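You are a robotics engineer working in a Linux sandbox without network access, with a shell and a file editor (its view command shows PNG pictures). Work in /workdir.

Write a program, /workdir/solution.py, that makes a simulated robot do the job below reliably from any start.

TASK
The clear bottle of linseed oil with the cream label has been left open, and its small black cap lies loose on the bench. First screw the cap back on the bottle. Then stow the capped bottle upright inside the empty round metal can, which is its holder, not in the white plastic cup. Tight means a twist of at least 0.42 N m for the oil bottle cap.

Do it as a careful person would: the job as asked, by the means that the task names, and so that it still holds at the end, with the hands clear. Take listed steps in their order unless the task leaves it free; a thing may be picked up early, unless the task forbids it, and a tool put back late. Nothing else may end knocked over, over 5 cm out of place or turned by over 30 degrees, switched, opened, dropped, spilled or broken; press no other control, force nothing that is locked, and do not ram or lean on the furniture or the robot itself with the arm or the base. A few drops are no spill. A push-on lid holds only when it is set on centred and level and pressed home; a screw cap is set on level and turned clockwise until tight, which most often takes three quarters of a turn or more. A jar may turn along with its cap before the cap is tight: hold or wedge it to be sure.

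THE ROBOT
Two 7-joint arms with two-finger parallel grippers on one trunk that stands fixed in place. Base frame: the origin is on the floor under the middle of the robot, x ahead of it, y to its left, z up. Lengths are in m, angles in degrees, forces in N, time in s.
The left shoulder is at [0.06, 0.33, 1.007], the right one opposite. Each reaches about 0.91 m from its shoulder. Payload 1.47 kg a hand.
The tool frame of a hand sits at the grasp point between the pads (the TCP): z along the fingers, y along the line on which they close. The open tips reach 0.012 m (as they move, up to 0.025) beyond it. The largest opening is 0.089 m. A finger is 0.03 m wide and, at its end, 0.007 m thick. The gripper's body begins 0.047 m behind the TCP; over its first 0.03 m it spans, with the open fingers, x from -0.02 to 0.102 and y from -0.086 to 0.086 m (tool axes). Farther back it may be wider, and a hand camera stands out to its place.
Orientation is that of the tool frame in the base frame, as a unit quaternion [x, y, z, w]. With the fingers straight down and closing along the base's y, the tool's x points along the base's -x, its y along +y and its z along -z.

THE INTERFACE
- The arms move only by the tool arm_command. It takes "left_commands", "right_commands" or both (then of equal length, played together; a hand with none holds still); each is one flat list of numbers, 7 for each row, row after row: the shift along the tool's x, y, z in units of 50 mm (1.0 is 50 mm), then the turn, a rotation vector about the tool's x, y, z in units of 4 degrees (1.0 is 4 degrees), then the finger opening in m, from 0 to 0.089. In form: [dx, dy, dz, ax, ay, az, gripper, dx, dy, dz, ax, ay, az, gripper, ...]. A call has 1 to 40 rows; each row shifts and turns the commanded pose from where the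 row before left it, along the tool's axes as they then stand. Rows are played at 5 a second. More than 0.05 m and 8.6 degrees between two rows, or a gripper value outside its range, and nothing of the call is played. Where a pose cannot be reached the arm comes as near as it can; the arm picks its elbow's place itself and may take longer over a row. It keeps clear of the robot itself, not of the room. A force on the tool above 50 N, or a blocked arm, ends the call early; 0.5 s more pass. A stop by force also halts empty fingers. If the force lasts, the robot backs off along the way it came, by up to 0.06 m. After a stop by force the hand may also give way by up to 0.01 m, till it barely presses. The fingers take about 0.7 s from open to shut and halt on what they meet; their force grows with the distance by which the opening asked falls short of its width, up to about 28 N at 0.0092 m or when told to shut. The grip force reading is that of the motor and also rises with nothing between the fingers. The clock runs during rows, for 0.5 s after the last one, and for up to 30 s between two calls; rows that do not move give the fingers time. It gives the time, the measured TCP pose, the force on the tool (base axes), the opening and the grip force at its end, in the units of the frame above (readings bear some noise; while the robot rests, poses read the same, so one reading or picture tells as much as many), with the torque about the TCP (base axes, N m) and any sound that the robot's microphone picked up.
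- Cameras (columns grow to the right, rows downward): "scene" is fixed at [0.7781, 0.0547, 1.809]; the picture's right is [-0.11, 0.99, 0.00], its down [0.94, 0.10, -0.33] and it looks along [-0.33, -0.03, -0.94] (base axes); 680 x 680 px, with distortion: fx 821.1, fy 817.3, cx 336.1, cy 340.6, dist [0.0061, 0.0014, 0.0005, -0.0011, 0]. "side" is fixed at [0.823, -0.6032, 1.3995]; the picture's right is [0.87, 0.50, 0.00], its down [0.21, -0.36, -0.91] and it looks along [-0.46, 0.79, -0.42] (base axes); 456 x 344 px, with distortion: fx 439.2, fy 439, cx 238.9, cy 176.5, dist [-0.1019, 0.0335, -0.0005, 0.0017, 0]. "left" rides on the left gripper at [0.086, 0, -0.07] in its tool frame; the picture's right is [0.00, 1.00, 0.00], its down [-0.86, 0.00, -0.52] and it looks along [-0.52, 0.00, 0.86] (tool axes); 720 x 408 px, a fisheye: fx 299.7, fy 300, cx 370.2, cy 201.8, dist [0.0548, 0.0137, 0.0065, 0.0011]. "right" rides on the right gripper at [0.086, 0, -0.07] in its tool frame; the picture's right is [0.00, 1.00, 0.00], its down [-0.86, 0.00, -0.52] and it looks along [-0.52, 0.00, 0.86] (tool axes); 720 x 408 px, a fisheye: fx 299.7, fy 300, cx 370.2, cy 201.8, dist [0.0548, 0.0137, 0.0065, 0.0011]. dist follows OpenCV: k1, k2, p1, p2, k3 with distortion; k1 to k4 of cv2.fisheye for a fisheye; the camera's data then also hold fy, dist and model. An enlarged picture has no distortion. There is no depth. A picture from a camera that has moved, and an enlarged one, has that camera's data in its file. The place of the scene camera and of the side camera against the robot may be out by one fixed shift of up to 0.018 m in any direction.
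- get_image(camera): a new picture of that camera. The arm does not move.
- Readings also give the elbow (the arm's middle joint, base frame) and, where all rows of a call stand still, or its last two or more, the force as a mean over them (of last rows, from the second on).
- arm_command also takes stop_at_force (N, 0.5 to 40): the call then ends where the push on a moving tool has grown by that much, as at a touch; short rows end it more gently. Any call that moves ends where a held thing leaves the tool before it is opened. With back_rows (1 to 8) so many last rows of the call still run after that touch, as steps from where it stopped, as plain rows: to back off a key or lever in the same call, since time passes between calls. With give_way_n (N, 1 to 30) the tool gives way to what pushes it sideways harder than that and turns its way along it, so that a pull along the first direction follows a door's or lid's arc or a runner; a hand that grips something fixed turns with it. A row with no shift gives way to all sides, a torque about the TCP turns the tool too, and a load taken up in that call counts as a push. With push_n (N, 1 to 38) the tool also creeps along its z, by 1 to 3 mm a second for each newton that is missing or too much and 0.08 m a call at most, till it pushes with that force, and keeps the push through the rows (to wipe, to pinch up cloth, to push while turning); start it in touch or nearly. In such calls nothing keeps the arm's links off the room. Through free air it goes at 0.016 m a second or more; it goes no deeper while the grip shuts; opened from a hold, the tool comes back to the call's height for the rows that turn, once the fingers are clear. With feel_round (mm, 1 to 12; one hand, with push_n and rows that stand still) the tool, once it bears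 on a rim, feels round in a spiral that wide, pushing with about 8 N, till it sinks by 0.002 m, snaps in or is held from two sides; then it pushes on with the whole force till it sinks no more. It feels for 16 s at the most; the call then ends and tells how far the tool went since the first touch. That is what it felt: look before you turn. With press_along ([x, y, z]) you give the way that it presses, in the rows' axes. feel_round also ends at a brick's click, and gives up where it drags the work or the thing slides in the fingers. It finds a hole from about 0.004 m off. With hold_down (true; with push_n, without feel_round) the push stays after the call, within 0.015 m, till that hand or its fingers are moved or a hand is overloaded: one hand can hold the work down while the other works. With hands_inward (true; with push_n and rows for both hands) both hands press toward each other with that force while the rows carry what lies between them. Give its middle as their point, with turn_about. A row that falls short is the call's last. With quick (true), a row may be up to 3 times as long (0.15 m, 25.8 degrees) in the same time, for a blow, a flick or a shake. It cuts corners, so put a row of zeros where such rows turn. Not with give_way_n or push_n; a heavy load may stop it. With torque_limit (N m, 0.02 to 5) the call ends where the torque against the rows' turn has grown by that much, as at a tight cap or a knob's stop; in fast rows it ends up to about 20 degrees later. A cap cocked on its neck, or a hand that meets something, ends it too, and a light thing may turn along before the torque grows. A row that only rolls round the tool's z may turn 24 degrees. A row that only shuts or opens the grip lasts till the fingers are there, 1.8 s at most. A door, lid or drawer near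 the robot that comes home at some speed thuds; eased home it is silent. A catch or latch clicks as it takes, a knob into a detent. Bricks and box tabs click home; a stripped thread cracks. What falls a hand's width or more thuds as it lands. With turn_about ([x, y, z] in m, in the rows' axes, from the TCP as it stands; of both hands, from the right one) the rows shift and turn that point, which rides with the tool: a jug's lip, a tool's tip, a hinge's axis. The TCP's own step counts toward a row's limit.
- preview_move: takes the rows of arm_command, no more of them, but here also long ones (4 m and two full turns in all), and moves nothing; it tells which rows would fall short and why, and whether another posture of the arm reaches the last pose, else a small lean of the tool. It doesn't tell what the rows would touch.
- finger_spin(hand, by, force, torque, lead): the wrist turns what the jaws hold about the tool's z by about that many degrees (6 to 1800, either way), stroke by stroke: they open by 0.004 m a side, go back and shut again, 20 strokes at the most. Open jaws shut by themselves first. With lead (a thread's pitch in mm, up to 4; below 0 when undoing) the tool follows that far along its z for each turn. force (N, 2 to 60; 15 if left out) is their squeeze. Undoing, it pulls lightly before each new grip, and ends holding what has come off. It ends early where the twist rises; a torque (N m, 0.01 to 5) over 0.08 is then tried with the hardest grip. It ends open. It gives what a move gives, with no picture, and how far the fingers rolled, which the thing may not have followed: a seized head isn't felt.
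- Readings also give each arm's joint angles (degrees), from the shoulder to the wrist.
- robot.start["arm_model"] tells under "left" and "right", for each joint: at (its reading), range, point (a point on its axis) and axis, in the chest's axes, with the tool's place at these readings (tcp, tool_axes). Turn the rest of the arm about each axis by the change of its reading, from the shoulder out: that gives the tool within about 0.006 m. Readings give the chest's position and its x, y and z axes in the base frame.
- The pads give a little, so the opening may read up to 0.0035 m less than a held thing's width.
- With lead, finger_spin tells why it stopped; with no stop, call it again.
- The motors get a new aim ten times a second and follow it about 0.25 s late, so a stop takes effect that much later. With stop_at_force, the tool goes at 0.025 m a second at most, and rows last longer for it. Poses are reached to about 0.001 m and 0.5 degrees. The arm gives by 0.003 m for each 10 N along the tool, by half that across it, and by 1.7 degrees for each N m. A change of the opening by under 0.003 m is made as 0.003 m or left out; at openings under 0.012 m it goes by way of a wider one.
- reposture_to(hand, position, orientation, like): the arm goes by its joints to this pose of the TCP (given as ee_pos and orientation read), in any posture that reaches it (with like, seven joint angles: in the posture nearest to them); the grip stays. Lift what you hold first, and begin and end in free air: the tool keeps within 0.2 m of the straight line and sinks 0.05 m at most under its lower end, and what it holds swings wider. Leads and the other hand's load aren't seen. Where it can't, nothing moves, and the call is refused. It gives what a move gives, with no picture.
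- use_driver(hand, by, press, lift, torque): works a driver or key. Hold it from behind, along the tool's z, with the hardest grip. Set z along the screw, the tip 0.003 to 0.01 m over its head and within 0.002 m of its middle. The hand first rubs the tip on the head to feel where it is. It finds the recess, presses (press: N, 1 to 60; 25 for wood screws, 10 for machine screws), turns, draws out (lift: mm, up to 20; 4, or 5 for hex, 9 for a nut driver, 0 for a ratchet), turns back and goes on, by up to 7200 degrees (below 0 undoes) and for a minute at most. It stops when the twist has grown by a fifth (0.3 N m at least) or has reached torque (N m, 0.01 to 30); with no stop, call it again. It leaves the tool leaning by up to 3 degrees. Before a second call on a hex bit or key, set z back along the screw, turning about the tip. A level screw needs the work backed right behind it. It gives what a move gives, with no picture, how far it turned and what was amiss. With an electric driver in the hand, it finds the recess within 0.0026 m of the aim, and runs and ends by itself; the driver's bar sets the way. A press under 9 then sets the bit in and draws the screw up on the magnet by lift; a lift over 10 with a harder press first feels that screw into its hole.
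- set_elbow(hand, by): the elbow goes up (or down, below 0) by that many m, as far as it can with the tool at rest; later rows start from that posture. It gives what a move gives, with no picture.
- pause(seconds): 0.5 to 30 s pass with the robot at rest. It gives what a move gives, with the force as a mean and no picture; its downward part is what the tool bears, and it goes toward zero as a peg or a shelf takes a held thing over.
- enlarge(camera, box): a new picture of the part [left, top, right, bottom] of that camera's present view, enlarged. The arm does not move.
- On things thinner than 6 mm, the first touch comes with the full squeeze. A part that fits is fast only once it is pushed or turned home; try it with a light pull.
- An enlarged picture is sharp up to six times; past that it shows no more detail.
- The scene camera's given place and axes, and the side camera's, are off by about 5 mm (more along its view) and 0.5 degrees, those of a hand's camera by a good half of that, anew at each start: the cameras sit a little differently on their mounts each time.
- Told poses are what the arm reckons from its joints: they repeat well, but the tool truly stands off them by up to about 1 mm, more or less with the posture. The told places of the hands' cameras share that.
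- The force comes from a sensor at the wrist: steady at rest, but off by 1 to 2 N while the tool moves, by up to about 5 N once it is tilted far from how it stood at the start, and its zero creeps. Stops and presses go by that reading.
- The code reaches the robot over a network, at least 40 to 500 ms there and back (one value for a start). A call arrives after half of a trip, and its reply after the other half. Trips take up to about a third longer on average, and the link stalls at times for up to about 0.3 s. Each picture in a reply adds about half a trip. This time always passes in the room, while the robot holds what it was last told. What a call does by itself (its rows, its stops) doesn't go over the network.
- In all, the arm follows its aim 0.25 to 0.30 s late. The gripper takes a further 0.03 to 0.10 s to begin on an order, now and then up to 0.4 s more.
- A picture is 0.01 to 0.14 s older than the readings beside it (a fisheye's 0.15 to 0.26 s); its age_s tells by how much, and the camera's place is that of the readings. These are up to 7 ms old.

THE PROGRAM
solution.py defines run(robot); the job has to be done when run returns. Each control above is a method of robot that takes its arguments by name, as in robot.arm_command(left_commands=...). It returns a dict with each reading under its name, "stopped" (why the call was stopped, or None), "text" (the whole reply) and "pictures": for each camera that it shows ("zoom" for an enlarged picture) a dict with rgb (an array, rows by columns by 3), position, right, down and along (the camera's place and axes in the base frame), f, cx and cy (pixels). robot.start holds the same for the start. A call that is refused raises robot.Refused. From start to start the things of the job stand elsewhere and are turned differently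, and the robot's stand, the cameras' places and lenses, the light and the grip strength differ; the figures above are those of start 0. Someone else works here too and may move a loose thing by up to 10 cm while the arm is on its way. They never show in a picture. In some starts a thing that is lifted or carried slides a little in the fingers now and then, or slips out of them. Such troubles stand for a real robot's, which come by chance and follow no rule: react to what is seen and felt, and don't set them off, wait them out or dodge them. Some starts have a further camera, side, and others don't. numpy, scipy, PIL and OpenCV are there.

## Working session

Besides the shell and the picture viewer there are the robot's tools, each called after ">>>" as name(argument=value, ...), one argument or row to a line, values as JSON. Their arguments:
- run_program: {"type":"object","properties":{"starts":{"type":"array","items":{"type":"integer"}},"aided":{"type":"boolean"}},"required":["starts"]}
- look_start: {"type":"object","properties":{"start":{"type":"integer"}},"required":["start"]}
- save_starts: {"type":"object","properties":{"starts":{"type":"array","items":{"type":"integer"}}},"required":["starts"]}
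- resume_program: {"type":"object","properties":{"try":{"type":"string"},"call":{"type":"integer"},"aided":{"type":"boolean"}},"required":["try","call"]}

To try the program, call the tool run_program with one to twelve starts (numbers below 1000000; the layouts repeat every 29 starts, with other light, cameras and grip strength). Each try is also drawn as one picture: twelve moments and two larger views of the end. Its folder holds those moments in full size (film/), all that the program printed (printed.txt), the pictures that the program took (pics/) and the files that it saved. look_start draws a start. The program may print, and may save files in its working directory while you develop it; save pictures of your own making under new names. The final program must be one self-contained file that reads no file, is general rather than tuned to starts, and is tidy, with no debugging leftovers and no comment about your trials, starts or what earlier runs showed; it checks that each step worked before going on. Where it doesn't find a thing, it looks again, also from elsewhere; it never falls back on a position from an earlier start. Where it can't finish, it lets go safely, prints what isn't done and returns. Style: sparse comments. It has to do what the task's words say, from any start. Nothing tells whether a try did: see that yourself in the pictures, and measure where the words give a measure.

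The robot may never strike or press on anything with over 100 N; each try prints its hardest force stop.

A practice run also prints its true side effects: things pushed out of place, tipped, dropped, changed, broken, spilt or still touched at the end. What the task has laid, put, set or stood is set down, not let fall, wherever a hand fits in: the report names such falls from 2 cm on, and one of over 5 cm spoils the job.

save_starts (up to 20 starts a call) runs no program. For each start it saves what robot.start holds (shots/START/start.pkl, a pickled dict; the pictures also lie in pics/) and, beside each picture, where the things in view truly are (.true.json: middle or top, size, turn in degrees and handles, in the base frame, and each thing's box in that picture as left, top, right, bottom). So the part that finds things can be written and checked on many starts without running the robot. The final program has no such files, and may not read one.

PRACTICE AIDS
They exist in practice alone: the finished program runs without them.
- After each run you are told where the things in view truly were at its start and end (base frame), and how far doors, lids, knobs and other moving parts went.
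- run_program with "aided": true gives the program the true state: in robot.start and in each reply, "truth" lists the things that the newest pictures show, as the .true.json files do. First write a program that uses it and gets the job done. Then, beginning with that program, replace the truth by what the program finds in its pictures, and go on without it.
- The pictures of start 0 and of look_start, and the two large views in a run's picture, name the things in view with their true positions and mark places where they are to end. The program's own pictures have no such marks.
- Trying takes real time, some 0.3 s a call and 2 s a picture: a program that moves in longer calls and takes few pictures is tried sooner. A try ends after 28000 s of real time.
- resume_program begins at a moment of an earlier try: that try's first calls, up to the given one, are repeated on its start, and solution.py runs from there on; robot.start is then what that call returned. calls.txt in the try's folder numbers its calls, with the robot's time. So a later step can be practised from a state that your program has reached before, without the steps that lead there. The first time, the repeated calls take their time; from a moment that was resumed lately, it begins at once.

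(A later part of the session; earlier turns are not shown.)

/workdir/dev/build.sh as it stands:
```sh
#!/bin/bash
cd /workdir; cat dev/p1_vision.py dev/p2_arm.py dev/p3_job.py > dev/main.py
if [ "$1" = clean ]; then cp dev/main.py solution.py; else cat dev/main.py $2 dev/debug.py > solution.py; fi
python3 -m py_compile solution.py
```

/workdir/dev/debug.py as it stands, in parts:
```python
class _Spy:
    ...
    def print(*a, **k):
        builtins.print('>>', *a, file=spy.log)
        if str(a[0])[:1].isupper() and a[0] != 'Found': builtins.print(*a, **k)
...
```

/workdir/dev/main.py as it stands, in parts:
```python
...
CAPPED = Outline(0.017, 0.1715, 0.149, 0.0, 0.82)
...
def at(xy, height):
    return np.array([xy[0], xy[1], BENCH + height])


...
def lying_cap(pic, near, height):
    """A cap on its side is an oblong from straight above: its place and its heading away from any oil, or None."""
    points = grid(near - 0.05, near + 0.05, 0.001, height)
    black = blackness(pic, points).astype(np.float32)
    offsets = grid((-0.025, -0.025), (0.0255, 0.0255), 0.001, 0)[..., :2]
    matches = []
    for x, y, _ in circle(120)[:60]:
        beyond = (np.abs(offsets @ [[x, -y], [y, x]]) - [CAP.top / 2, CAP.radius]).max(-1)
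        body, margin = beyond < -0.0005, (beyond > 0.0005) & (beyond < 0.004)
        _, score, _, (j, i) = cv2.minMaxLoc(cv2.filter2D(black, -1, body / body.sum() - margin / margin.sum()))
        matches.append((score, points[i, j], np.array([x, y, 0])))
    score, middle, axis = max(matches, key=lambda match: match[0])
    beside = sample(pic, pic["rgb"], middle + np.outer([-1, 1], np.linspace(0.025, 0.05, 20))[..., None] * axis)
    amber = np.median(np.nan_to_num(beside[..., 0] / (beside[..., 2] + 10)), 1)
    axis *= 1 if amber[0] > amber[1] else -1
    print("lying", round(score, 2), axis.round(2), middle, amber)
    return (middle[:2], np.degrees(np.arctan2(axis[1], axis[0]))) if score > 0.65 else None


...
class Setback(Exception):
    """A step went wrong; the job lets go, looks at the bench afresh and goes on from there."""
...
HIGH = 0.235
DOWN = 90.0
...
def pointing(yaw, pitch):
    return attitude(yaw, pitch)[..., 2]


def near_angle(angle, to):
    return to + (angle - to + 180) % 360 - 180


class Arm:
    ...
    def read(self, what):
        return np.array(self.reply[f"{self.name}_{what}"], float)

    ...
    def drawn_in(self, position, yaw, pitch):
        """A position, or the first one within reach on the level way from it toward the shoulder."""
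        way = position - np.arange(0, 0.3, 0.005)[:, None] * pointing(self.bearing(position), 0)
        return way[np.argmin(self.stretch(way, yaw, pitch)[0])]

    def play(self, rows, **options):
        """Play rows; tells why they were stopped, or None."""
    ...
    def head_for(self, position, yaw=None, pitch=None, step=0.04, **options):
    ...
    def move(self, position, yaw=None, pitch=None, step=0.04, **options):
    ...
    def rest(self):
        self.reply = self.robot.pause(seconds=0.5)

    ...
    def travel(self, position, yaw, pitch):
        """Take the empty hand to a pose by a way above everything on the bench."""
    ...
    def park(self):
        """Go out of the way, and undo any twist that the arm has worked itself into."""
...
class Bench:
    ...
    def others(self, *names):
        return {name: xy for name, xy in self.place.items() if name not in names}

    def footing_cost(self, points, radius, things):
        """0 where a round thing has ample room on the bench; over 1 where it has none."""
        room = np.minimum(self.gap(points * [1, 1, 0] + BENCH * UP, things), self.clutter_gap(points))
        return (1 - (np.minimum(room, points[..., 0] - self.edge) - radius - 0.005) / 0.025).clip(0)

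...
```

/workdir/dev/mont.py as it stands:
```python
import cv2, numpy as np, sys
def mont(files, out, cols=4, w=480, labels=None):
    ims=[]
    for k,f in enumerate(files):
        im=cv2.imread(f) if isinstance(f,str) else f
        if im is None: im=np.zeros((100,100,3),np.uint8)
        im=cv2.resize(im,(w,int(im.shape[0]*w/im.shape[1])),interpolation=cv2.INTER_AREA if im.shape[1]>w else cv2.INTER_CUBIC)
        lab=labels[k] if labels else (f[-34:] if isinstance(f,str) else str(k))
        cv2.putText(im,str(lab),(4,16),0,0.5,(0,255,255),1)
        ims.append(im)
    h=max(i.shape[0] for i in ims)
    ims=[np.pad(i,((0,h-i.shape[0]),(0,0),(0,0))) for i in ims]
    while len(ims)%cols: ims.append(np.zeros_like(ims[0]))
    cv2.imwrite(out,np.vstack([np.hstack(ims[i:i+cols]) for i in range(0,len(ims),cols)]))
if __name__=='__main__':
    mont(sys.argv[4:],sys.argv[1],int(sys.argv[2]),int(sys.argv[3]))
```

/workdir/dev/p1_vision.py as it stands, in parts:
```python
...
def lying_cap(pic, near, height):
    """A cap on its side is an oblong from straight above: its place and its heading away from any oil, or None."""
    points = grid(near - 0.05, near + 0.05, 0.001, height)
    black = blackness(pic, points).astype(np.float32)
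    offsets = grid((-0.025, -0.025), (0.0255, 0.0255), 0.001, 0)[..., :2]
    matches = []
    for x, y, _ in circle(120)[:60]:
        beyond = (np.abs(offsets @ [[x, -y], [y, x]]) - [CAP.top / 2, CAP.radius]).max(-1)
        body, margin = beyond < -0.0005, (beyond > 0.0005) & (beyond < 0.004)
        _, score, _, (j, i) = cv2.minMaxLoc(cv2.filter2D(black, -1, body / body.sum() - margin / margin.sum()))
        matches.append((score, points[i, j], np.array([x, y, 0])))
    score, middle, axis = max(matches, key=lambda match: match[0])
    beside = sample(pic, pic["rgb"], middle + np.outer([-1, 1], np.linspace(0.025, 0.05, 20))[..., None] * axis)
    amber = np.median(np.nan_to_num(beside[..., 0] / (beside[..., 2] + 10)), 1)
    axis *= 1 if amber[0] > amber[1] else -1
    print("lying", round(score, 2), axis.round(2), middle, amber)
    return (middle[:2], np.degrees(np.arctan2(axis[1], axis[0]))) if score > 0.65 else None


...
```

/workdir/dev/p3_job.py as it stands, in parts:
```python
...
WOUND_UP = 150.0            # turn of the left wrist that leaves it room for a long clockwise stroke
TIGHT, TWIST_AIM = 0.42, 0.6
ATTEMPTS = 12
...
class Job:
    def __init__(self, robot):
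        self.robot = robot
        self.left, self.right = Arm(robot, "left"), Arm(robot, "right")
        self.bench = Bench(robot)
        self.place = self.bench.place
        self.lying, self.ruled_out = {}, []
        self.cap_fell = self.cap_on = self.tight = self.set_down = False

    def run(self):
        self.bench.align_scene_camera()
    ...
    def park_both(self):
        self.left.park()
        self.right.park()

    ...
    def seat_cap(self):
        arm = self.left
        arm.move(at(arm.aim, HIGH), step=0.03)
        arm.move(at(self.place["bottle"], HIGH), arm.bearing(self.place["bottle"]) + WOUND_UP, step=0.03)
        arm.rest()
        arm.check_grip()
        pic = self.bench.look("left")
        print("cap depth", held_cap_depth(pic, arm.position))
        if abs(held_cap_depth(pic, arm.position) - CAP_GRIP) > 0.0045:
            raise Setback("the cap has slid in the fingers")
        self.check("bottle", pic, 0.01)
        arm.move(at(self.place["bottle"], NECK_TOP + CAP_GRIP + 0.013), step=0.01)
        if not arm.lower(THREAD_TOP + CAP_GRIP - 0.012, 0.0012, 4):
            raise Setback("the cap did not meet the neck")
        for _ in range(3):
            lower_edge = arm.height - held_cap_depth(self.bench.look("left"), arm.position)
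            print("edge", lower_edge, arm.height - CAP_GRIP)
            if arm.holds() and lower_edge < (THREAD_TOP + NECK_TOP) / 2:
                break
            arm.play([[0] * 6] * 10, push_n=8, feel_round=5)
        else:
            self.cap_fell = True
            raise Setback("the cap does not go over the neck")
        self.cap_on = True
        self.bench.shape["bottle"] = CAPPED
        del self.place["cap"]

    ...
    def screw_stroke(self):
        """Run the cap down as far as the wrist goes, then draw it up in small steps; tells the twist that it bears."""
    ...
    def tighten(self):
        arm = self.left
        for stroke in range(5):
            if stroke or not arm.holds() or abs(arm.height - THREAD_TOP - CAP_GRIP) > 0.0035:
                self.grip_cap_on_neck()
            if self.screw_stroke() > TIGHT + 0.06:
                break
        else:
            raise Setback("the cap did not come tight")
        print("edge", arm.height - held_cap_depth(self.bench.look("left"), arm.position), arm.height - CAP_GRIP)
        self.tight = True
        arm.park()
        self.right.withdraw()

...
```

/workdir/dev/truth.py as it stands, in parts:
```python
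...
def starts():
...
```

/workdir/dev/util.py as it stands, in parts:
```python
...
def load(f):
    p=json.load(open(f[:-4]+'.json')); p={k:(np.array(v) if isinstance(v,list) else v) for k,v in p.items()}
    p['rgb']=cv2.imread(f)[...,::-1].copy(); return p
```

```bash
cd /workdir; head -90 runs/034_start1/log.txt | cut -c1-260
```

```text
1 rest<clear_hands   #bottle[0.527,0.314,0.91]^90 #can[0.561,-0.036,0.925]^0 #cap[0.505,0.391,0.91]^90 #cup[0.68,-0.1,0.918]^0
2 park<clear_hands  t185.1 l [0.4207,0.3305,1.2096] F[-0.2,-0.2,0.2] w0.0888 g0.1 q[-3,-16,3,93,1,104,134] 
3 park<clear_hands  t189.9 l [0.4202,0.3297,1.21] F[-0.5,-0.3,-0.3] w0.0888 g0.1 q[30,-56,-16,137,-29,56,23] 
4 rest<clear_hands  
5 move<withdraw<park<clear_hands  t192.5 r [0.5228,0.1916,1.107] F[0.5,-0.2,-1.3] w0.0888 g0.1 q[97,21,-47,108,42,-4,-24] 
6 move<withdraw<park<clear_hands  t193.4 r [0.5224,0.1918,1.1148] F[0.6,-0.6,-1.2] w0.0888 g0.0 q[99,21,-50,107,42,-3,-23] 
7 park<clear_hands  t196.9 r [0.421,-0.331,1.2099] F[0.6,-0.3,-0.8] w0.0888 g0.1 q[132,43,-167,126,53,86,-77] 
8 park<clear_hands  t198.8 r [0.421,-0.3306,1.2094] F[0.7,-0.4,-1.4] w0.0888 g0.0 q[119,66,-154,134,54,74,-41] 
9 untwist<park<clear_hands  t203.8 r [0.4199,-0.3302,1.2098] F[0.3,-0.3,-1.5] w0.0888 g0.1 q[0,-53,0,138,0,50,0] 
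10 rest<untwist<park<clear_hands  
11 look<survey scene
   find scene r0.045 h0.090 -> ([0.552, -0.0328], [0.998, 1.0, 0.0])
   find scene r0.038 h0.075 -> ([0.6735, -0.0969], [1.016, 1.0, 0.0])
12 enlarge<find<logged<update<locate<survey scene
13 enlarge<find<logged<update<locate<survey scene
14 enlarge<find<logged<update<locate<survey scene
15 enlarge<find<logged<update<locate<survey scene
16 enlarge<find<logged<update<locate<survey scene
17 enlarge<find<logged<update<locate<survey scene
   find scene r0.017 h0.172 -> None
18 travel<look_down<find_fallen<locate<survey  t210.6 r [0.7103,-0.0837,1.1321] F[0.4,-0.3,-1.3] w0.0888 g0.1 q[7,12,15,100,-7,18,5] 
19 rest<look_down<find_fallen<locate<survey  
20 look<look_down<find_fallen<locate<survey right
21 enlarge<find<logged<update<find_fallen<locate<survey right
22 enlarge<find<logged<update<find_fallen<locate<survey right
23 enlarge<find<logged<update<find_fallen<locate<survey right
24 enlarge<find<logged<update<find_fallen<locate<survey right
25 enlarge<find<logged<update<find_fallen<locate<survey right
26 enlarge<find<logged<update<find_fallen<locate<survey right
   find right r0.017 h0.172 -> None
27 enlarge<find_fallen<locate<survey right
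>> lying 0.43 [-0.21 -0.98 -0.  ] [ 0.68290741 -0.06868519  0.9094    ] [0.8969441 1.2612838]
28 park<find_fallen<locate<survey  t217.2 r [0.4206,-0.3296,1.2098] F[0.5,0.1,-1.2] w0.0888 g0.0 q[0,-50,-7,136,16,55,-31] 
29 park<find_fallen<locate<survey  t219.2 r [0.4204,-0.3297,1.21] F[0.5,-0.2,-1.6] w0.0888 g0.0 q[-12,-54,7,138,13,51,-10] 
30 travel<look_down<find_fallen<locate<survey  t220.8 l [0.4949,0.4092,1.1294] F[-0.8,-0.3,-0.3] w0.0888 g0.0 q[20,-44,-26,145,-42,29,30] 
31 rest<look_down<find_fallen<locate<survey  
32 look<look_down<find_fallen<locate<survey left
33 enlarge<find<logged<update<find_fallen<locate<survey left
34 enlarge<find<logged<update<find_fallen<locate<survey left
35 enlarge<find<logged<update<find_fallen<locate<survey left
36 enlarge<find<logged<update<find_fallen<locate<survey left
37 enlarge<find<logged<update<find_fallen<locate<survey left
38 enlarge<find<logged<update<find_fallen<locate<survey left
   find left r0.017 h0.172 -> None
39 enlarge<find_fallen<locate<survey left
>> lying 0.82 [-0.26  0.97  0.  ] [0.50383908 0.39144253 0.9094    ] [1.3267503 1.222686 ]
40 park<find_fallen<locate<survey  t225.6 l [0.4194,0.3296,1.2094] F[-0.4,-0.1,0.0] w0.0888 g0.0 q[24,-53,-9,136,-31,57,33] 
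41 park<find_fallen<locate<survey  t226.6 l [0.4202,0.3303,1.2095] F[-0.6,0.3,-0.2] w0.0888 g0.1 q[29,-56,-16,137,-29,56,22] 
>> found {'can': [0.552, -0.033], 'cup': [0.674, -0.097], 'bottle': [0.521, 0.328]} 0.46800000000000014 {'bottle': np.float64(105.0)}
42 travel<pick_lying<stand_bottle_up  t231.6 l [0.521,0.3269,1.1134] F[-0.4,0.0,-0.1] w0.0888 g0.1 q[6,-3,-6,96,0,87,106] 
43 move<travel<pick_lying<stand_bottle_up  t233.7 l [0.5209,0.3277,0.9886] F[-0.1,0.6,0.2] w0.0888 g0.1 q[6,-2,-5,116,0,66,106] 
44 move<pick_lying<stand_bottle_up  t237.5 l [0.5211,0.3275,0.9098] F[-0.3,0.0,0.2] w0.0888 g0.0 q[6,2,-5,124,0,54,106] 
45 set_grip<clasp<pick_lying<stand_bottle_up  t238.8 l [0.5211,0.3275,0.9099] F[-0.3,0.2,0.2] w0.0647 g0.4 q[6,2,-5,124,0,54,106]  #cap[0.506,0.391,0.91]^90
46 set_grip<clasp<pick_lying<stand_bottle_up  t240.7 l [0.5213,0.3277,0.9104] F[-0.8,0.3,2.7] w0.0595 g27.9 q[6,2,-5,124,0,54,106]  #bottle[0.525,0.314,0.91]^90 #cap[0.503,0.39,0.91]^90
>> tipping 0.09951273442876817 [0.608 0.35  0.911] 30.0
>> carry 0.4883308834405885 True [0.58939586 0.33908719 0.911     ] [0.608 0.35  0.911] 30.0
47 move<carry<stand_bottle_up  t243.8 l [0.5214,0.3276,1.0202] F[-0.4,-0.1,-2.5] w0.0595 g27.8 q[5,-3,-5,112,0,71,106]  #bottle[0.525,0.314,1.019]^90 #cap[0.503,0.39,1.02]^90
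48 move<carry<stand_bottle_up  t245.7 l [0.5648,0.3388,1.02] F[-0.3,-0.2,-2.0] w0.0595 g27.8 q[4,5,-6,102,0,73,66]  #bottle[0.559,0.325,1.019]^90 #cap[0.588,0.399,1.019]^90
49 move<carry<stand_bottle_up  t247.5 l [0.6086,0.3492,1.0202] F[0.3,-0.3,-2.1] w0.0595 g27.8 q[1,14,-4,91,1,75,28]  #bottle[0.596,0.342,1.02]^90 #cap[0.664,0.383,1.02]^90
50 lower<touch_down<carry<stand_bottle_up  t254.2 l [0.6084,0.3495,0.9105] F[-0.3,0.0,-2.1] w0.0595 g27.5 q[1,18,-4,104,1,58,27] stopped in row 30 (left hand): the force on the tool changed by as much as was asked; the commanded pose now lies on the row's line
51 set_grip<let_go<tip_up<stand_bottle_up  t255.7 l [0.6084,0.3495,0.9105] F[-0.3,-0.1,-0.1] w0.0888 g0.1 q[1,18,-4,104,1,58,27]  #bottle[0.6,0.334,0.91]^90 #cap[0.669,0.375,0.91]^90
52 move<tip_up<stand_bottle_up  t257.4 l [0.6081,0.3497,0.9187] F[-0.3,0.2,0.3] w0.0888 g0.0 q[-7,44,-1,62,12,102,22] 
53 move<tip_up<stand_bottle_up  t258.6 l [0.6079,0.3496,0.9108] F[-0.3,0.1,-0.3] w0.0888 g0.0 q[-7,44,-1,63,12,101,22] 
54 set_grip<clasp<tip_up<stand_bottle_up  t259.9 l [0.6078,0.3496,0.9108] F[-0.4,-0.4,-0.1] w0.0647 g0.8 q[-7,44,-1,63,12,101,22]  #bottle[0.597,0.34,0.909]^90 #cap[0.666,0.379,0.909]^90
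55 set_grip<clasp<tip_up<stand_bottle_up  t261.8 l [0.6077,0.3498,0.9109] F[-0.3,-0.2,0.0] w0.0576 g27.9 q[-7,44,-1,63,12,101,22]  #bottle[0.595,0.343,0.909]^90 #cap[0.664,0.382,0.909]^90
56 move<tip_up<stand_bottle_up  t263.2 l [0.608,0.3498,0.9352] F[-0.7,-0.3,-2.3] w0.0576 g27.6 q[-4,32,-2,76,9,90,22]  #bottle[0.595,0.343,0.931]^80 #cap[0.664,0.382,0.944]^80
57 move<tip_up<stand_bottle_up  t264.6 l [0.6079,0.35,0.9646] F[-0.4,0.0,-2.1] w0.0576 g27.7 q[1,15,-4,98,1,66,27]  #bottle[0.597,0.344,0.956]^61 #cap[0.657,0.379,0.995]^61
58 move<tip_up<stand_bottle_up  t266.4 l [0.6076,0.3501,0.9883] F[-0.2,0.3,-2.3] w0.0576 g27.9 q[6,-1,-4,124,-28,34,52]  #bottle[0.602,0.347,0.975]^31 #cap[0.637,0.368,1.043]^31
59 move<tip_up<stand_bottle_up  t268.1 l [0.6078,0.3502,0.9856] F[-0.2,0.0,-2.0] w0.0576 g28.2 q[3,-4,0,134,-100,29,120]  #bottle[0.609,0.351,0.97]^1 #cap[0.61,0.352,1.05]^1
60 lower<touch_down<tip_up<stand_bottle_up  t271.0 l [0.6087,0.3504,0.9793] F[-0.5,-0.3,-0.2] w0.0576 g28.5 q[3,-3,0,134,-101,29,121] stopped in row 11 (left hand): the force on the tool changed by as much as was asked; the commanded pose now lies on the row's
61 set_grip<let_go<tip_up<stand_bottle_up  t272.2 l [0.6087,0.3504,0.9793] F[-0.4,-0.4,-0.4] w0.0888 g0.1 q[3,-3,0,134,-101,29,121]  #bottle[0.609,0.35,0.964]^0 #cap[0.609,0.35,1.044]^0
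62 move<withdraw<park<stand_bottle_up  t273.9 l [0.5709,0.3285,1.004] F[-0.3,-0.2,-0.4] w0.0888 g0.1 q[5,-12,2,140,-93,31,115] 
63 move<withdraw<park<stand_bottle_up  t275.5 l [0.5697,0.3284,1.1147] F[-0.4,-0.3,-0.1] w0.0888 g0.0 q[8,-21,1,134,-70,35,88] 
64 park<stand_bottle_up  t277.4 l [0.4179,0.3303,1.2085] F[-0.6,-0.2,-0.8] w0.0888 g0.1 q[20,-47,-1,132,-37,66,55] 
65 park<stand_bottle_up  t279.1 l [0.4189,0.3299,1.2091] F[-0.7,0.0,0.3] w0.0888 g0.1 q[35,-58,-18,137,-34,58,26] 
66 travel<reach_bottle<move_bottle<stow  t283.3 r [0.5702,0.309,1.1336] F[0.4,-0.6,-0.3] w0.0888 g0.1 q[23,48,51,60,-56,33,27] 
67 look<sight_bottle<reach_bottle<move_bottle<stow right
68 enlarge<find<logged<sight_bottle<reach_bottle<move_bottle<stow right
   find right r0.017 h0.172 -> ([0.608, 0.35], [0.954, 0.931, 0.056])
69 move<reach_bottle<move_bottle<stow  t285.7 r [0.5738,0.3121,1.0061] F[0.0,-0.2,-1.0] w0.0888 g0.0 q[28,50,29,70,-84,7,63] 
70 rest<move<reach_bottle<move_bottle<stow  
71 move<reach_bottle<move_bottle<stow  t287.7 r [0.5772,0.3117,1.0033] F[0.1,-0.5,-0.9] w0.0888 g0.0 q[28,51,29,69,-84,6,63] 
72 look<sight_bottle<reach_bottle<move_bottle<stow right
   find right r0.017 h0.172 -> ([0.607, 0.3532], [1.04, 1.0, 0.0])
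73 move<reach_bottle<move_bottle<stow  t289.6 r [0.6032,0.349,0.9802] F[-0.2,-0.2,-1.0] w0.0888 g0.1 q[32,65,34,52,-75,12,45] 
74 look<sight_bottle<reach_bottle<move_bottle<stow right
   find right r0.017 h0.172 -> ([0.6063, 0.351], [1.03, 1.0, 0.0])
75 look<move_bottle<stow scene
   find scene r0.045 h0.090 -> ([0.5518, -0.0328], [0.998, 1.0, 0.0])
   find scene r0.038 h0.075 -> ([0.6736, -0.0969], [1.016, 1.0, 0.0])
```

View /workdir/runs/034_start1/film.png

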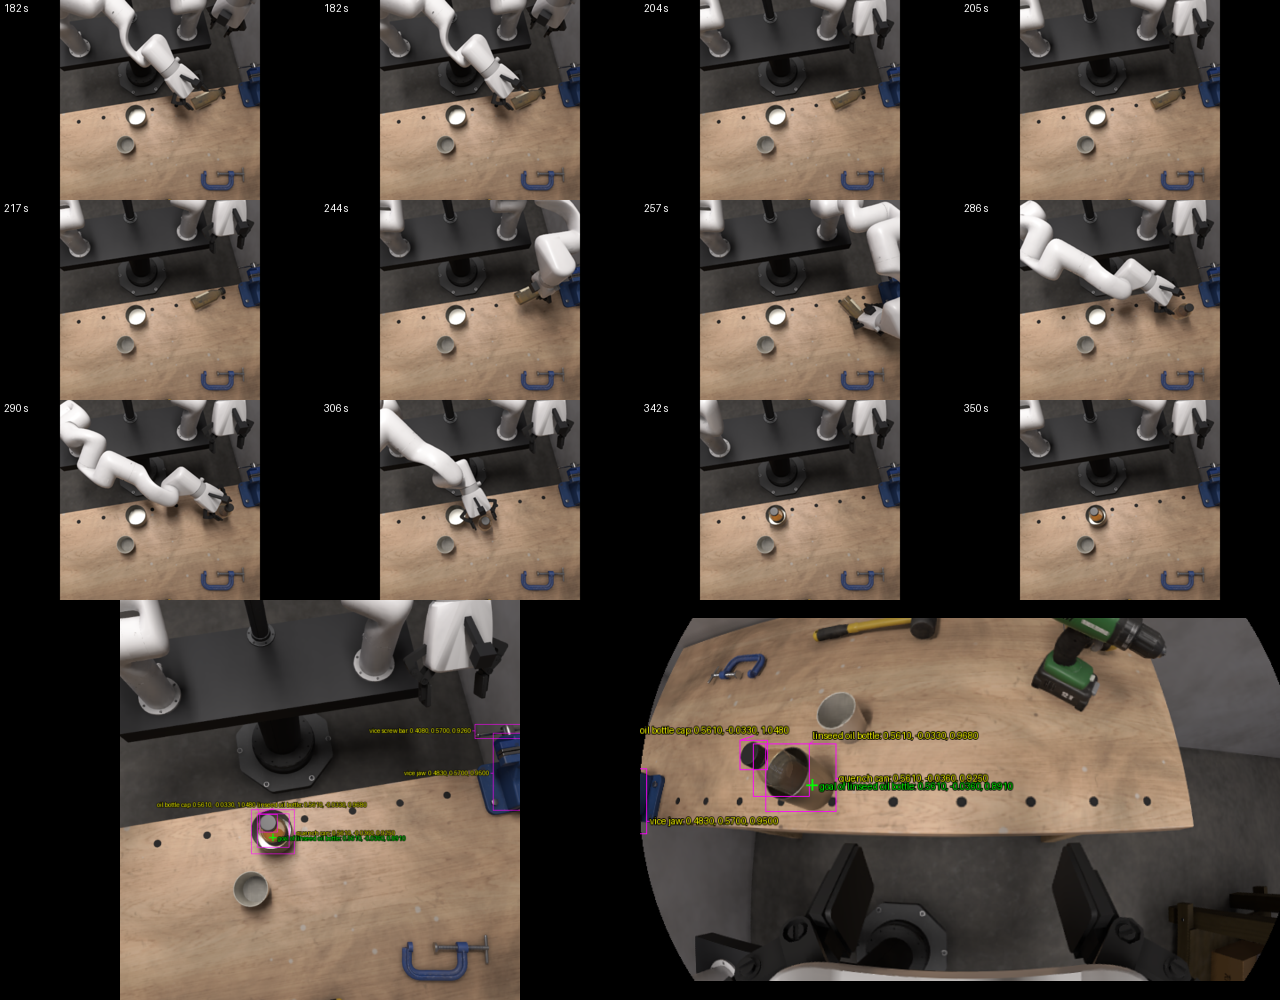

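```bash
cd /workdir; ls runs/034_start1/pics | grep png | head -40; cat dev/util.py
```

```text
140_right.png
141_scene.png
142_left.png
155_scene.png
156_zoom.png
157_zoom.png
158_zoom.png
159_zoom.png
160_zoom.png
161_zoom.png
164_right.png
165_zoom.png
166_zoom.png
167_zoom.png
168_zoom.png
169_zoom.png
170_zoom.png
171_zoom.png
177_left.png
178_zoom.png
179_zoom.png
180_zoom.png
181_zoom.png
182_zoom.png
183_zoom.png
184_zoom.png
216_right.png
217_zoom.png
222_right.png
224_right.png
225_scene.png
237_right.png
239_right.png
240_zoom.png
242_right.png
244_right.png
254_right.png
255_zoom.png
import sys, json, glob
import numpy as np, cv2
from mont import mont
def load(f):
    p=json.load(open(f[:-4]+'.json')); p={k:(np.array(v) if isinstance(v,list) else v) for k,v in p.items()}
    p['rgb']=cv2.imread(f)[...,::-1].copy(); return p
```

```bash
cd /workdir; rm -f /tmp/m.png; P=runs/034_start1/pics; python3 dev/mont.py /tmp/m.png 2 640 $P/177_left.png $P/184_zoom.png $P/155_scene.png $P/171_zoom.png
```

```text
(no output)
```

View /tmp/m.png

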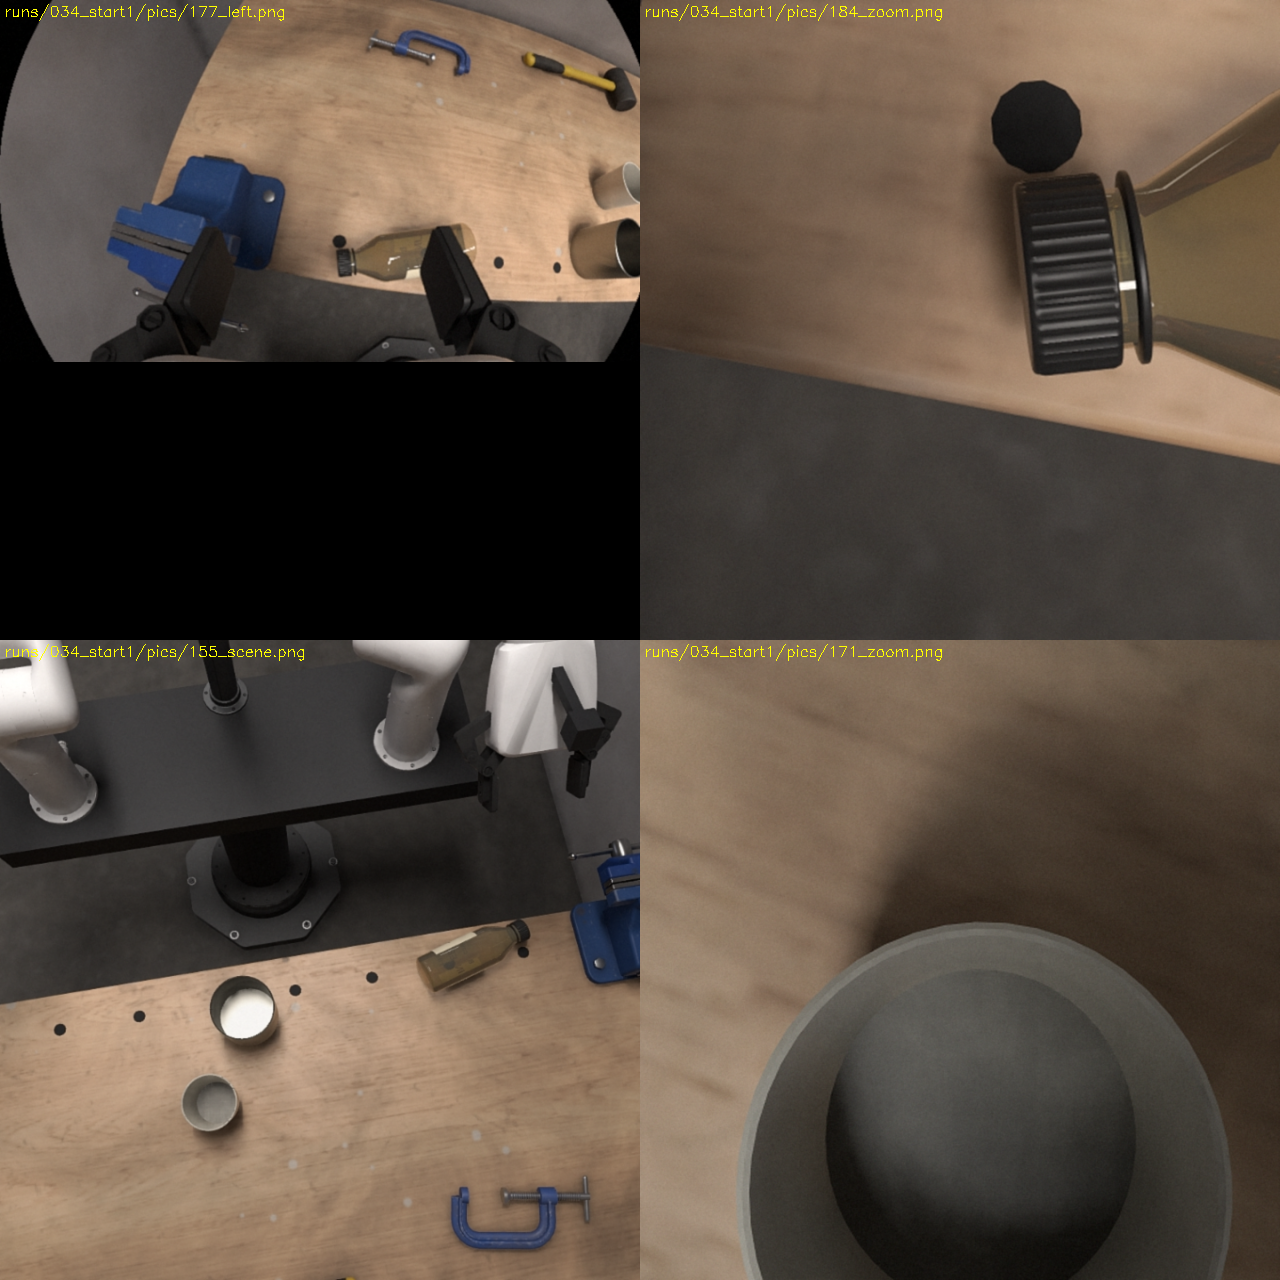

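```bash
cd /workdir; python3 - <<'EOF'
p='dev/p1_vision.py'; s=open(p).read()
s=s.replace('''    amber = np.median(np.nan_to_num(beside[..., 0] / (beside[..., 2] + 10)), 1)
    axis *= 1 if amber[0] > amber[1] else -1
    print("lying", round(score, 2), axis.round(2), middle, amber)
''','''    yellow = np.median(np.nan_to_num(beside @ [-1, 2, -1] / (beside.sum(-1) + 30)), 1)
    axis *= 1 if yellow[0] > yellow[1] else -1
    print("lying", round(score, 2), axis.round(2), middle, yellow)
''')
open(p,'w').write(s)
EOF
dev/build.sh dbg; cd dev; python3 -c "
from main import *
from util import load
p=load('../runs/034_start1/pics/184_zoom.png'); p['rgb']=p['rgb'].astype(np.float32)
print(lying_cap(p,np.array([0.495,0.409]),0.0294))
"; grep -n "withdraw<tighten\|withdraw<move_bottle<stow" ../runs/021_start*/log.txt | cut -c1-150 | head -50
```

```text
lying 0.79 [-0.26  0.97  0.  ] [0.504  0.391  0.9094] [ 0.01534704 -0.01480563]
(array([0.504, 0.391]), np.float64(105.0))
../runs/021_start1/log.txt:134:100 set_grip<withdraw<tighten  t161.0 r [0.56,0.0958,0.9598] F[0.5,-0.9,-2.1] w0.0888 g0.0 q[-66,-76,105,123,27,-19,54]
../runs/021_start1/log.txt:135:101 move<withdraw<tighten  t162.6 r [0.5118,0.0877,0.9678] F[0.6,-0.9,-2.2] w0.0888 g0.2 q[-56,-75,103,131,29,-17,54] 
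../runs/021_start1/log.txt:136:102 move<withdraw<tighten  t164.5 r [0.5123,0.0871,1.1164] F[0.6,-0.5,-2.2] w0.0888 g0.1 q[-47,-44,83,120,14,12,34] 
../runs/021_start13/log.txt:206:151 set_grip<withdraw<tighten  t239.3 r [0.5394,0.0461,0.9595] F[1.2,0.7,-0.9] w0.0887 g0.1 q[-64,-82,94,137,-6,-34,88
../runs/021_start13/log.txt:207:152 move<withdraw<tighten  t241.0 r [0.4915,0.0331,0.967] F[1.3,0.3,-1.1] w0.0887 g0.0 q[-53,-81,92,146,-6,-33,87] 
../runs/021_start13/log.txt:208:153 move<withdraw<tighten  t243.2 r [0.4916,0.0341,1.1156] F[0.4,0.6,-1.1] w0.0887 g0.1 q[-24,-28,59,132,-36,6,64] 
../runs/021_start13/log.txt:209:154 rest<move<withdraw<tighten  
../runs/021_start13/log.txt:210:155 move<withdraw<tighten  t245.5 r [0.4945,0.0301,1.1148] F[0.7,0.2,-0.6] w0.0887 g0.0 q[-25,-28,59,133,-36,4,64] 
../runs/021_start13/log.txt:232:171 set_grip<withdraw<move_bottle<stow  t270.0 r [0.6136,-0.2837,0.9807] F[0.7,0.4,-0.5] w0.0887 g0.1 q[13,5,-9,148,0,
../runs/021_start13/log.txt:233:172 move<withdraw<move_bottle<stow  t271.7 r [0.5698,-0.287,1.0031] F[0.6,0.3,-0.3] w0.0887 g0.1 q[14,-7,-8,156,3,-32,
../runs/021_start13/log.txt:234:173 move<withdraw<move_bottle<stow  t273.6 r [0.5686,-0.2863,1.1156] F[0.7,0.2,-0.3] w0.0887 g0.0 q[4,-23,3,149,12,-8,
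../runs/021_start14/log.txt:121:91 set_grip<withdraw<tighten  t127.5 r [0.5195,-0.015,0.9589] F[-0.3,0.3,0.8] w0.0888 g0.0 q[-65,-64,106,147,17,-46,56
../runs/021_start14/log.txt:122:92 move<withdraw<tighten  t128.9 r [0.4714,-0.0279,0.9662] F[-0.3,0.4,0.7] w0.0888 g0.0 q[-54,-62,103,156,20,-44,55] 
../runs/021_start14/log.txt:123:93 move<withdraw<tighten  t130.8 r [0.4706,-0.0276,1.1145] F[-0.3,0.3,0.6] w0.0888 g0.1 q[-15,-37,51,146,1,0,31] 
../runs/021_start14/log.txt:145:109 set_grip<withdraw<move_bottle<stow  t147.8 r [0.5313,-0.1862,0.9801] F[0.1,0.1,0.6] w0.0888 g0.0 q[45,16,3,129,91,
../runs/021_start14/log.txt:146:110 move<withdraw<move_bottle<stow  t149.2 r [0.49,-0.1684,1.0027] F[0.0,0.1,0.6] w0.0888 g0.0 q[48,12,6,130,98,-63,-4
../runs/021_start14/log.txt:147:111 move<withdraw<move_bottle<stow  t151.0 r [0.4905,-0.1687,1.1157] F[0.0,0.3,0.3] w0.0888 g0.0 q[46,3,7,116,109,-67,
../runs/021_start15/log.txt:113:82 set_grip<withdraw<tighten  t125.3 r [0.514,0.002,0.9594] F[-0.4,-0.2,0.4] w0.0887 g0.1 q[-62,-67,104,146,15,-41,60]
../runs/021_start15/log.txt:114:83 move<withdraw<tighten  t126.7 r [0.4665,-0.0105,0.9672] F[-0.3,0.2,0.5] w0.0887 g0.1 q[-51,-66,101,155,18,-40,59] 
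../runs/021_start15/log.txt:115:84 move<withdraw<tighten  t128.5 r [0.4668,-0.0102,1.1149] F[-0.4,0.0,0.2] w0.0887 g0.0 q[-16,-37,54,144,-1,2,34] 
../runs/021_start15/log.txt:136:99 set_grip<withdraw<move_bottle<stow  t149.2 r [0.5432,-0.2246,0.9808] F[-0.2,0.0,0.3] w0.0887 g0.1 q[42,9,-2,139,79,
../runs/021_start15/log.txt:137:100 move<withdraw<move_bottle<stow  t150.6 r [0.5006,-0.2106,1.0043] F[-0.2,-0.1,0.3] w0.0887 g0.0 q[46,3,2,141,88,-55
../runs/021_start15/log.txt:138:101 move<withdraw<move_bottle<stow  t152.7 r [0.5007,-0.2103,1.1151] F[-0.3,-0.1,0.2] w0.0887 g0.0 q[45,-6,2,125,105,-
../runs/021_start16/log.txt:123:92 set_grip<withdraw<tighten  t157.3 r [0.5136,0.048,0.9597] F[0.0,0.9,0.3] w0.0888 g0.1 q[-59,-74,100,140,10,-33,70] 
../runs/021_start16/log.txt:124:93 move<withdraw<tighten  t158.9 r [0.4663,0.0348,0.9679] F[0.1,0.8,0.2] w0.0888 g0.2 q[-48,-73,98,149,12,-31,69] 
../runs/021_start16/log.txt:125:94 move<withdraw<tighten  t161.0 r [0.4662,0.0345,1.1155] F[0.0,0.8,0.2] w0.0888 g0.1 q[-22,-36,62,137,-8,5,44] 
../runs/021_start16/log.txt:148:111 set_grip<withdraw<move_bottle<stow  t183.1 r [0.5351,-0.2698,0.9886] F[-0.3,0.8,0.1] w0.0883 g0.1 q[44,6,-8,141,82
../runs/021_start16/log.txt:149:112 move<withdraw<move_bottle<stow  t184.8 r [0.4942,-0.2521,1.0114] F[-0.1,0.6,0.1] w0.0883 g0.1 q[48,0,-4,143,91,-55
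../runs/021_start16/log.txt:150:113 move<withdraw<move_bottle<stow  t186.6 r [0.4947,-0.2514,1.1155] F[0.2,0.8,0.3] w0.0883 g0.1 q[47,-8,-4,127,105,-5
../runs/021_start17/log.txt:117:87 set_grip<withdraw<tighten  t128.3 r [0.5535,0.0463,0.9569] F[6.2,1.5,0.0] w0.0885 g0.0 q[-71,-64,111,133,24,-37,47]
../runs/021_start17/log.txt:118:88 move<withdraw<tighten  t129.8 r [0.5059,0.0337,0.9652] F[6.5,1.2,-0.1] w0.0885 g0.1 q[-61,-62,108,142,27,-37,46] 
../runs/021_start17/log.txt:119:89 move<withdraw<tighten  t131.7 r [0.5064,0.0343,1.1129] F[5.4,1.2,0.2] w0.0885 g0.2 q[-35,-35,73,132,12,2,26] 
../runs/021_start17/log.txt:142:106 set_grip<withdraw<move_bottle<stow  t153.0 r [0.6999,-0.1928,0.9778] F[5.2,1.3,0.0] w0.0888 g0.1 q[38,22,-33,126,-
../runs/021_start17/log.txt:143:107 move<withdraw<move_bottle<stow  t154.5 r [0.6561,-0.2024,1.0] F[5.0,0.9,0.1] w0.0888 g0.0 q[45,12,-38,136,-14,-29,
../runs/021_start17/log.txt:144:108 move<withdraw<move_bottle<stow  t156.9 r [0.6558,-0.2014,1.1154] F[5.0,1.5,0.4] w0.0888 g0.2 q[4,-4,11,130,16,-9,-
../runs/021_start18/log.txt:117:87 set_grip<withdraw<tighten  t131.6 r [0.4916,0.0773,0.9581] F[0.5,0.8,0.5] w0.0884 g0.0 q[-49,-83,96,131,10,1,80]  #
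../runs/021_start18/log.txt:118:88 move<withdraw<tighten  t134.3 r [0.4421,0.0771,0.9665] F[0.8,0.9,0.9] w0.0884 g0.1 q[-41,-56,94,130,-66,21,136] 
../runs/021_start18/log.txt:119:89 move<withdraw<tighten  t136.1 r [0.442,0.0775,1.1147] F[0.3,1.0,0.2] w0.0884 g0.1 q[-20,-23,72,120,-49,38,90] 
../runs/021_start19/log.txt:115:84 set_grip<withdraw<tighten  t124.2 r [0.5655,0.0744,0.9596] F[-0.7,-0.3,0.3] w0.0889 g0.0 q[-70,-73,104,128,12,-31,6
../runs/021_start19/log.txt:116:85 move<withdraw<tighten  t125.7 r [0.5179,0.0611,0.9674] F[-0.9,-0.2,0.4] w0.0889 g0.1 q[-60,-71,102,138,14,-31,62] 
../runs/021_start19/log.txt:117:86 move<withdraw<tighten  t127.5 r [0.5179,0.0624,1.1156] F[-0.9,0.4,0.4] w0.0889 g0.1 q[-42,-32,77,127,-6,4,41] 
../runs/021_start19/log.txt:139:102 set_grip<withdraw<move_bottle<stow  t146.0 r [0.6075,-0.0876,0.9808] F[-0.9,0.1,0.6] w0.0889 g0.1 q[33,11,-9,139,-
../runs/021_start19/log.txt:140:103 move<withdraw<move_bottle<stow  t147.4 r [0.5666,-0.1048,1.004] F[-0.4,0.0,0.7] w0.0889 g0.1 q[34,0,-9,148,2,-31,-
../runs/021_start19/log.txt:141:104 move<withdraw<move_bottle<stow  t149.1 r [0.5661,-0.1055,1.1151] F[-0.7,-0.1,0.5] w0.0889 g0.1 q[22,-14,6,140,18,-
../runs/021_start2/log.txt:123:92 set_grip<withdraw<tighten  t150.2 r [0.504,0.0704,0.9594] F[-1.2,1.1,0.1] w0.0888 g0.0 q[-52,-82,100,133,29,-10,60] 
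../runs/021_start2/log.txt:124:93 move<withdraw<tighten  t153.7 r [0.4551,0.0665,0.9668] F[-0.6,0.8,-0.1] w0.0888 g0.0 q[-43,-63,89,131,-81,9,151]  #b
../runs/021_start2/log.txt:125:94 move<withdraw<tighten  t155.7 r [0.4544,0.0664,1.1153] F[-0.7,1.1,0.7] w0.0888 g0.1 q[-15,-22,63,124,-53,30,88] 
../runs/021_start4/log.txt:115:84 set_grip<withdraw<tighten  t141.6 r [0.5709,0.0442,0.9561] F[0.2,0.0,0.1] w0.0887 g0.1 q[-73,-68,107,131,16,-37,56] 
../runs/021_start4/log.txt:116:85 move<withdraw<tighten  t143.2 r [0.5227,0.0314,0.9644] F[0.6,0.0,0.0] w0.0887 g0.1 q[-63,-66,105,141,18,-37,55] 
../runs/021_start4/log.txt:117:86 move<withdraw<tighten  t145.3 r [0.5235,0.0335,1.1122] F[0.2,0.3,0.3] w0.0887 g0.1 q[-39,-31,74,131,-2,1,35] 
```

```bash
cd /workdir; sed -i 's/yellow = np.median(np.nan_to_num(beside @ \[-1, 2, -1\] \/ (beside.sum(-1) + 30)), 1)/yellow = np.nansum(beside @ [-1, 2, -1] \/ (beside.sum(-1) + 30), 1)/; s/np.linspace(0.025, 0.05, 20))/np.linspace(0.022, 0.045, 20))/' dev/p1_vision.py; cat dev/truth.py; cd dev; python3 -c "
from truth import starts
import numpy as np
for i,st,T in starts():
    if i<20:
        sh=np.add(st['chest position'],st['arm_model']['left']['point'][0])
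        print(i,{k.split()[-1]:np.round(v[:2],3).tolist() for k,v in T.items() if k.split()[-1] in ('bottle','cap','can','cup','off')}, round(np.hypot(*(T['oil bottle cap'][:2]-sh[:2])),3))
"
```

```text
import pickle, json, glob, numpy as np
def starts():
    ids=sorted(int(p.split('/')[1]) for p in glob.glob('shots/*'))
    T={}
    for i in ids:
        th=T.setdefault(i%29,{})
        for f in glob.glob(f'shots/{i}/pics/*.true.json'):
            for t in json.load(open(f))['things']: th[t['name']]=np.array(t['centre'][:2])
    for k,th in T.items():
        off=None
        if 'oil bottle cap' in th: off=th['oil bottle cap']-[0.6,0.25]
        elif 'mixing cup' in th: off=th['mixing cup']-[0.68,0]
        elif 'vice jaw' in th: off=th['vice jaw']-[0.483,0.67]
        else: off=np.array([-0.05,-0.05])
        th['off']=off; th['oil bottle cap']=off+[0.6,0.25]; th['mixing cup']=off+[0.68,0]
    for i in ids: yield i,pickle.load(open(f'shots/{i}/start.pkl','rb')),T[i%29]
```

```bash
cd /workdir; PYTHONPATH=dev python3 -c "
from truth import starts
import numpy as np
for i,st,T in starts():
    if i<20:
        sh=np.add(st['chest position'],st['arm_model']['left']['point'][0])
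        print(i,{k.split()[-1]:np.round(v[:2],3).tolist() for k,v in sorted(T.items()) if k.split()[-1] in ('bottle','cap','can','cup','off')}, round(np.hypot(*(T['oil bottle cap'][:2]-sh[:2])),3))
    else: break
"
```

```text
0 {'bottle': [0.692, 0.105], 'cup': [0.68, 0.0], 'off': [0.0, 0.0], 'cap': [0.6, 0.25], 'can': [0.532, -0.164]} 0.546
1 {'bottle': [0.793, 0.023], 'cup': [0.68, -0.1], 'off': [0.0, -0.1], 'cap': [0.6, 0.15], 'can': [0.561, -0.036]} 0.569
2 {'bottle': [0.72, 0.071], 'cup': [0.63, -0.05], 'off': [-0.05, -0.05], 'cap': [0.55, 0.2], 'can': [0.493, -0.062]} 0.507
3 {'bottle': [0.774, 0.171], 'cup': [0.63, -0.05], 'off': [-0.05, -0.05], 'cap': [0.55, 0.2], 'can': [0.651, -0.257]} 0.507
4 {'bottle': [0.776, 0.147], 'cup': [0.68, -0.05], 'off': [0.0, -0.05], 'cap': [0.6, 0.2], 'can': [0.522, -0.245]} 0.555
5 {'bottle': [0.677, 0.184], 'cup': [0.63, -0.05], 'off': [-0.05, -0.05], 'cap': [0.55, 0.2], 'can': [0.498, -0.286]} 0.507
6 {'bottle': [0.61, 0.112], 'cup': [0.63, -0.05], 'off': [-0.05, -0.05], 'cap': [0.55, 0.2], 'can': [0.512, -0.332]} 0.507
7 {'bottle': [0.706, 0.043], 'cup': [0.63, -0.05], 'off': [-0.05, -0.05], 'cap': [0.55, 0.2], 'can': [0.757, -0.247]} 0.507
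8 {'bottle': [0.723, 0.221], 'cup': [0.63, 0.0], 'off': [-0.05, 0.0], 'cap': [0.55, 0.25], 'can': [0.571, -0.312]} 0.497
9 {'bottle': [0.643, 0.055], 'cup': [0.63, -0.05], 'off': [-0.05, -0.05], 'cap': [0.55, 0.2], 'can': [0.641, -0.256]} 0.507
10 {'bottle': [0.717, 0.189], 'cup': [0.63, 0.0], 'off': [-0.05, 0.0], 'cap': [0.55, 0.25], 'can': [0.582, -0.247]} 0.497
11 {'bottle': [0.595, 0.048], 'cup': [0.63, -0.1], 'off': [-0.05, -0.1], 'cap': [0.55, 0.15], 'can': [0.507, -0.448]} 0.522
12 {'bottle': [0.694, 0.097], 'cup': [0.63, 0.0], 'off': [-0.05, 0.0], 'cap': [0.55, 0.25], 'can': [0.54, -0.21]} 0.496
13 {'bottle': [0.743, 0.102], 'cup': [0.68, -0.05], 'off': [0.0, -0.05], 'cap': [0.6, 0.2], 'can': [0.599, -0.411]} 0.555
14 {'bottle': [0.602, 0.008], 'cup': [0.63, -0.1], 'off': [-0.05, -0.1], 'cap': [0.55, 0.15], 'can': [0.516, -0.316]} 0.522
15 {'bottle': [0.627, 0.017], 'cup': [0.63, -0.1], 'off': [-0.05, -0.1], 'cap': [0.55, 0.15], 'can': [0.489, -0.343]} 0.522
16 {'bottle': [0.658, 0.164], 'cup': [0.63, -0.05], 'off': [-0.05, -0.05], 'cap': [0.55, 0.2], 'can': [0.57, -0.403]} 0.507
17 {'bottle': [0.667, 0.095], 'cup': [0.68, -0.05], 'off': [0.0, -0.05], 'cap': [0.6, 0.2], 'can': [0.825, -0.275]} 0.556
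18 {'bottle': [0.694, 0.075], 'cup': [0.63, -0.05], 'off': [-0.05, -0.05], 'cap': [0.55, 0.2], 'can': [0.493, -0.06]} 0.507
19 {'bottle': [0.806, 0.163], 'cup': [0.68, 0.0], 'off': [0.0, 0.0], 'cap': [0.6, 0.25], 'can': [0.722, -0.169]} 0.546
```

```bash
cd /workdir; python3 - <<'EOF'
p='dev/p3_job.py'; s=open(p).read()
s=s.replace('''        arm.move(at(arm.aim, HIGH), step=0.03)
''','''        arm.move(arm.drawn_in(at(arm.aim, HIGH), arm.yaw, DOWN), step=0.03)
''')
s=s.replace('''            if self.screw_stroke() > TIGHT + 0.06:
                break
        else:
''','''            yaw = arm.yaw
            bound = self.screw_stroke() > TIGHT + 0.06
            self.turned += yaw - arm.yaw
            print("turned", self.turned)
            if bound and (self.turned > LEAST_TURN or stroke > 1):
                break
            if bound:
                arm.play([[0, 0, 0, 0, 0, -1.5]] * int((yaw - arm.yaw) / 6 + 1), push_n=2)
                self.turned = 0.0
        else:
''')
s=s.replace('''TIGHT, TWIST_AIM''','''LEAST_TURN = 150.0          # a cap that binds sooner sits cocked
TIGHT, TWIST_AIM''')
s=s.replace('''        self.cap_on = True
        self.bench.shape["bottle"] = CAPPED
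''','''        self.cap_on, self.turned = True, 0.0
        self.bench.shape["bottle"] = CAPPED
''')
s=s.replace('''self.tight = self.set_down = False
''','''self.tight = self.set_down = False
        self.turned = 0.0
''')
open(p,'w').write(s)
EOF
cat > dev/x6.py <<'EOF'


def truth(robot):
    r = robot.get_image(camera="scene")
    return {t["name"].split()[-1]: (t["centre"], t.get("tilt")) for t in r["truth"]}


def run(robot):
    j = Job(robot)
    rng = np.random.default_rng(int(abs(robot.start["pictures"]["scene"]["position"][0]) * 1e4))
    stow = j.stow
    count = [0]
    def topple_then_stow():
        if count[0] < 2:
            count[0] += 1
            j.park_both()
            xy = j.place["bottle"]
            arm = j.left
            things = j.bench.others("bottle")
            for _ in range(200):
                h = rng.uniform(-100, 100)
                pts = at(xy, 0) + np.linspace(0.03, 0.24, 10)[:, None] * pointing(h, 0)
                if j.bench.footing_cost(pts, 0.03, things).max() < 0.5: break
            arm.grip = 0.0
            arm.travel(at(xy, 0.18) - 0.05 * pointing(h, 0), near_angle(h + 90, 0), 90 if np.hypot(*(xy - arm.shoulder[:2])) < 0.6 else 75)
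            arm.head_for(at(xy, 0.18) + 0.05 * pointing(h, 0), step=0.008)
            arm.rest()
            arm.park()
            print("Toppled", round(h), truth(robot).get("bottle"))
            raise Setback("test")
        stow()
    j.stow = topple_then_stow
    j.run()
EOF
dev/build.sh dbg dev/x6.py
```

```text
(no output)
```

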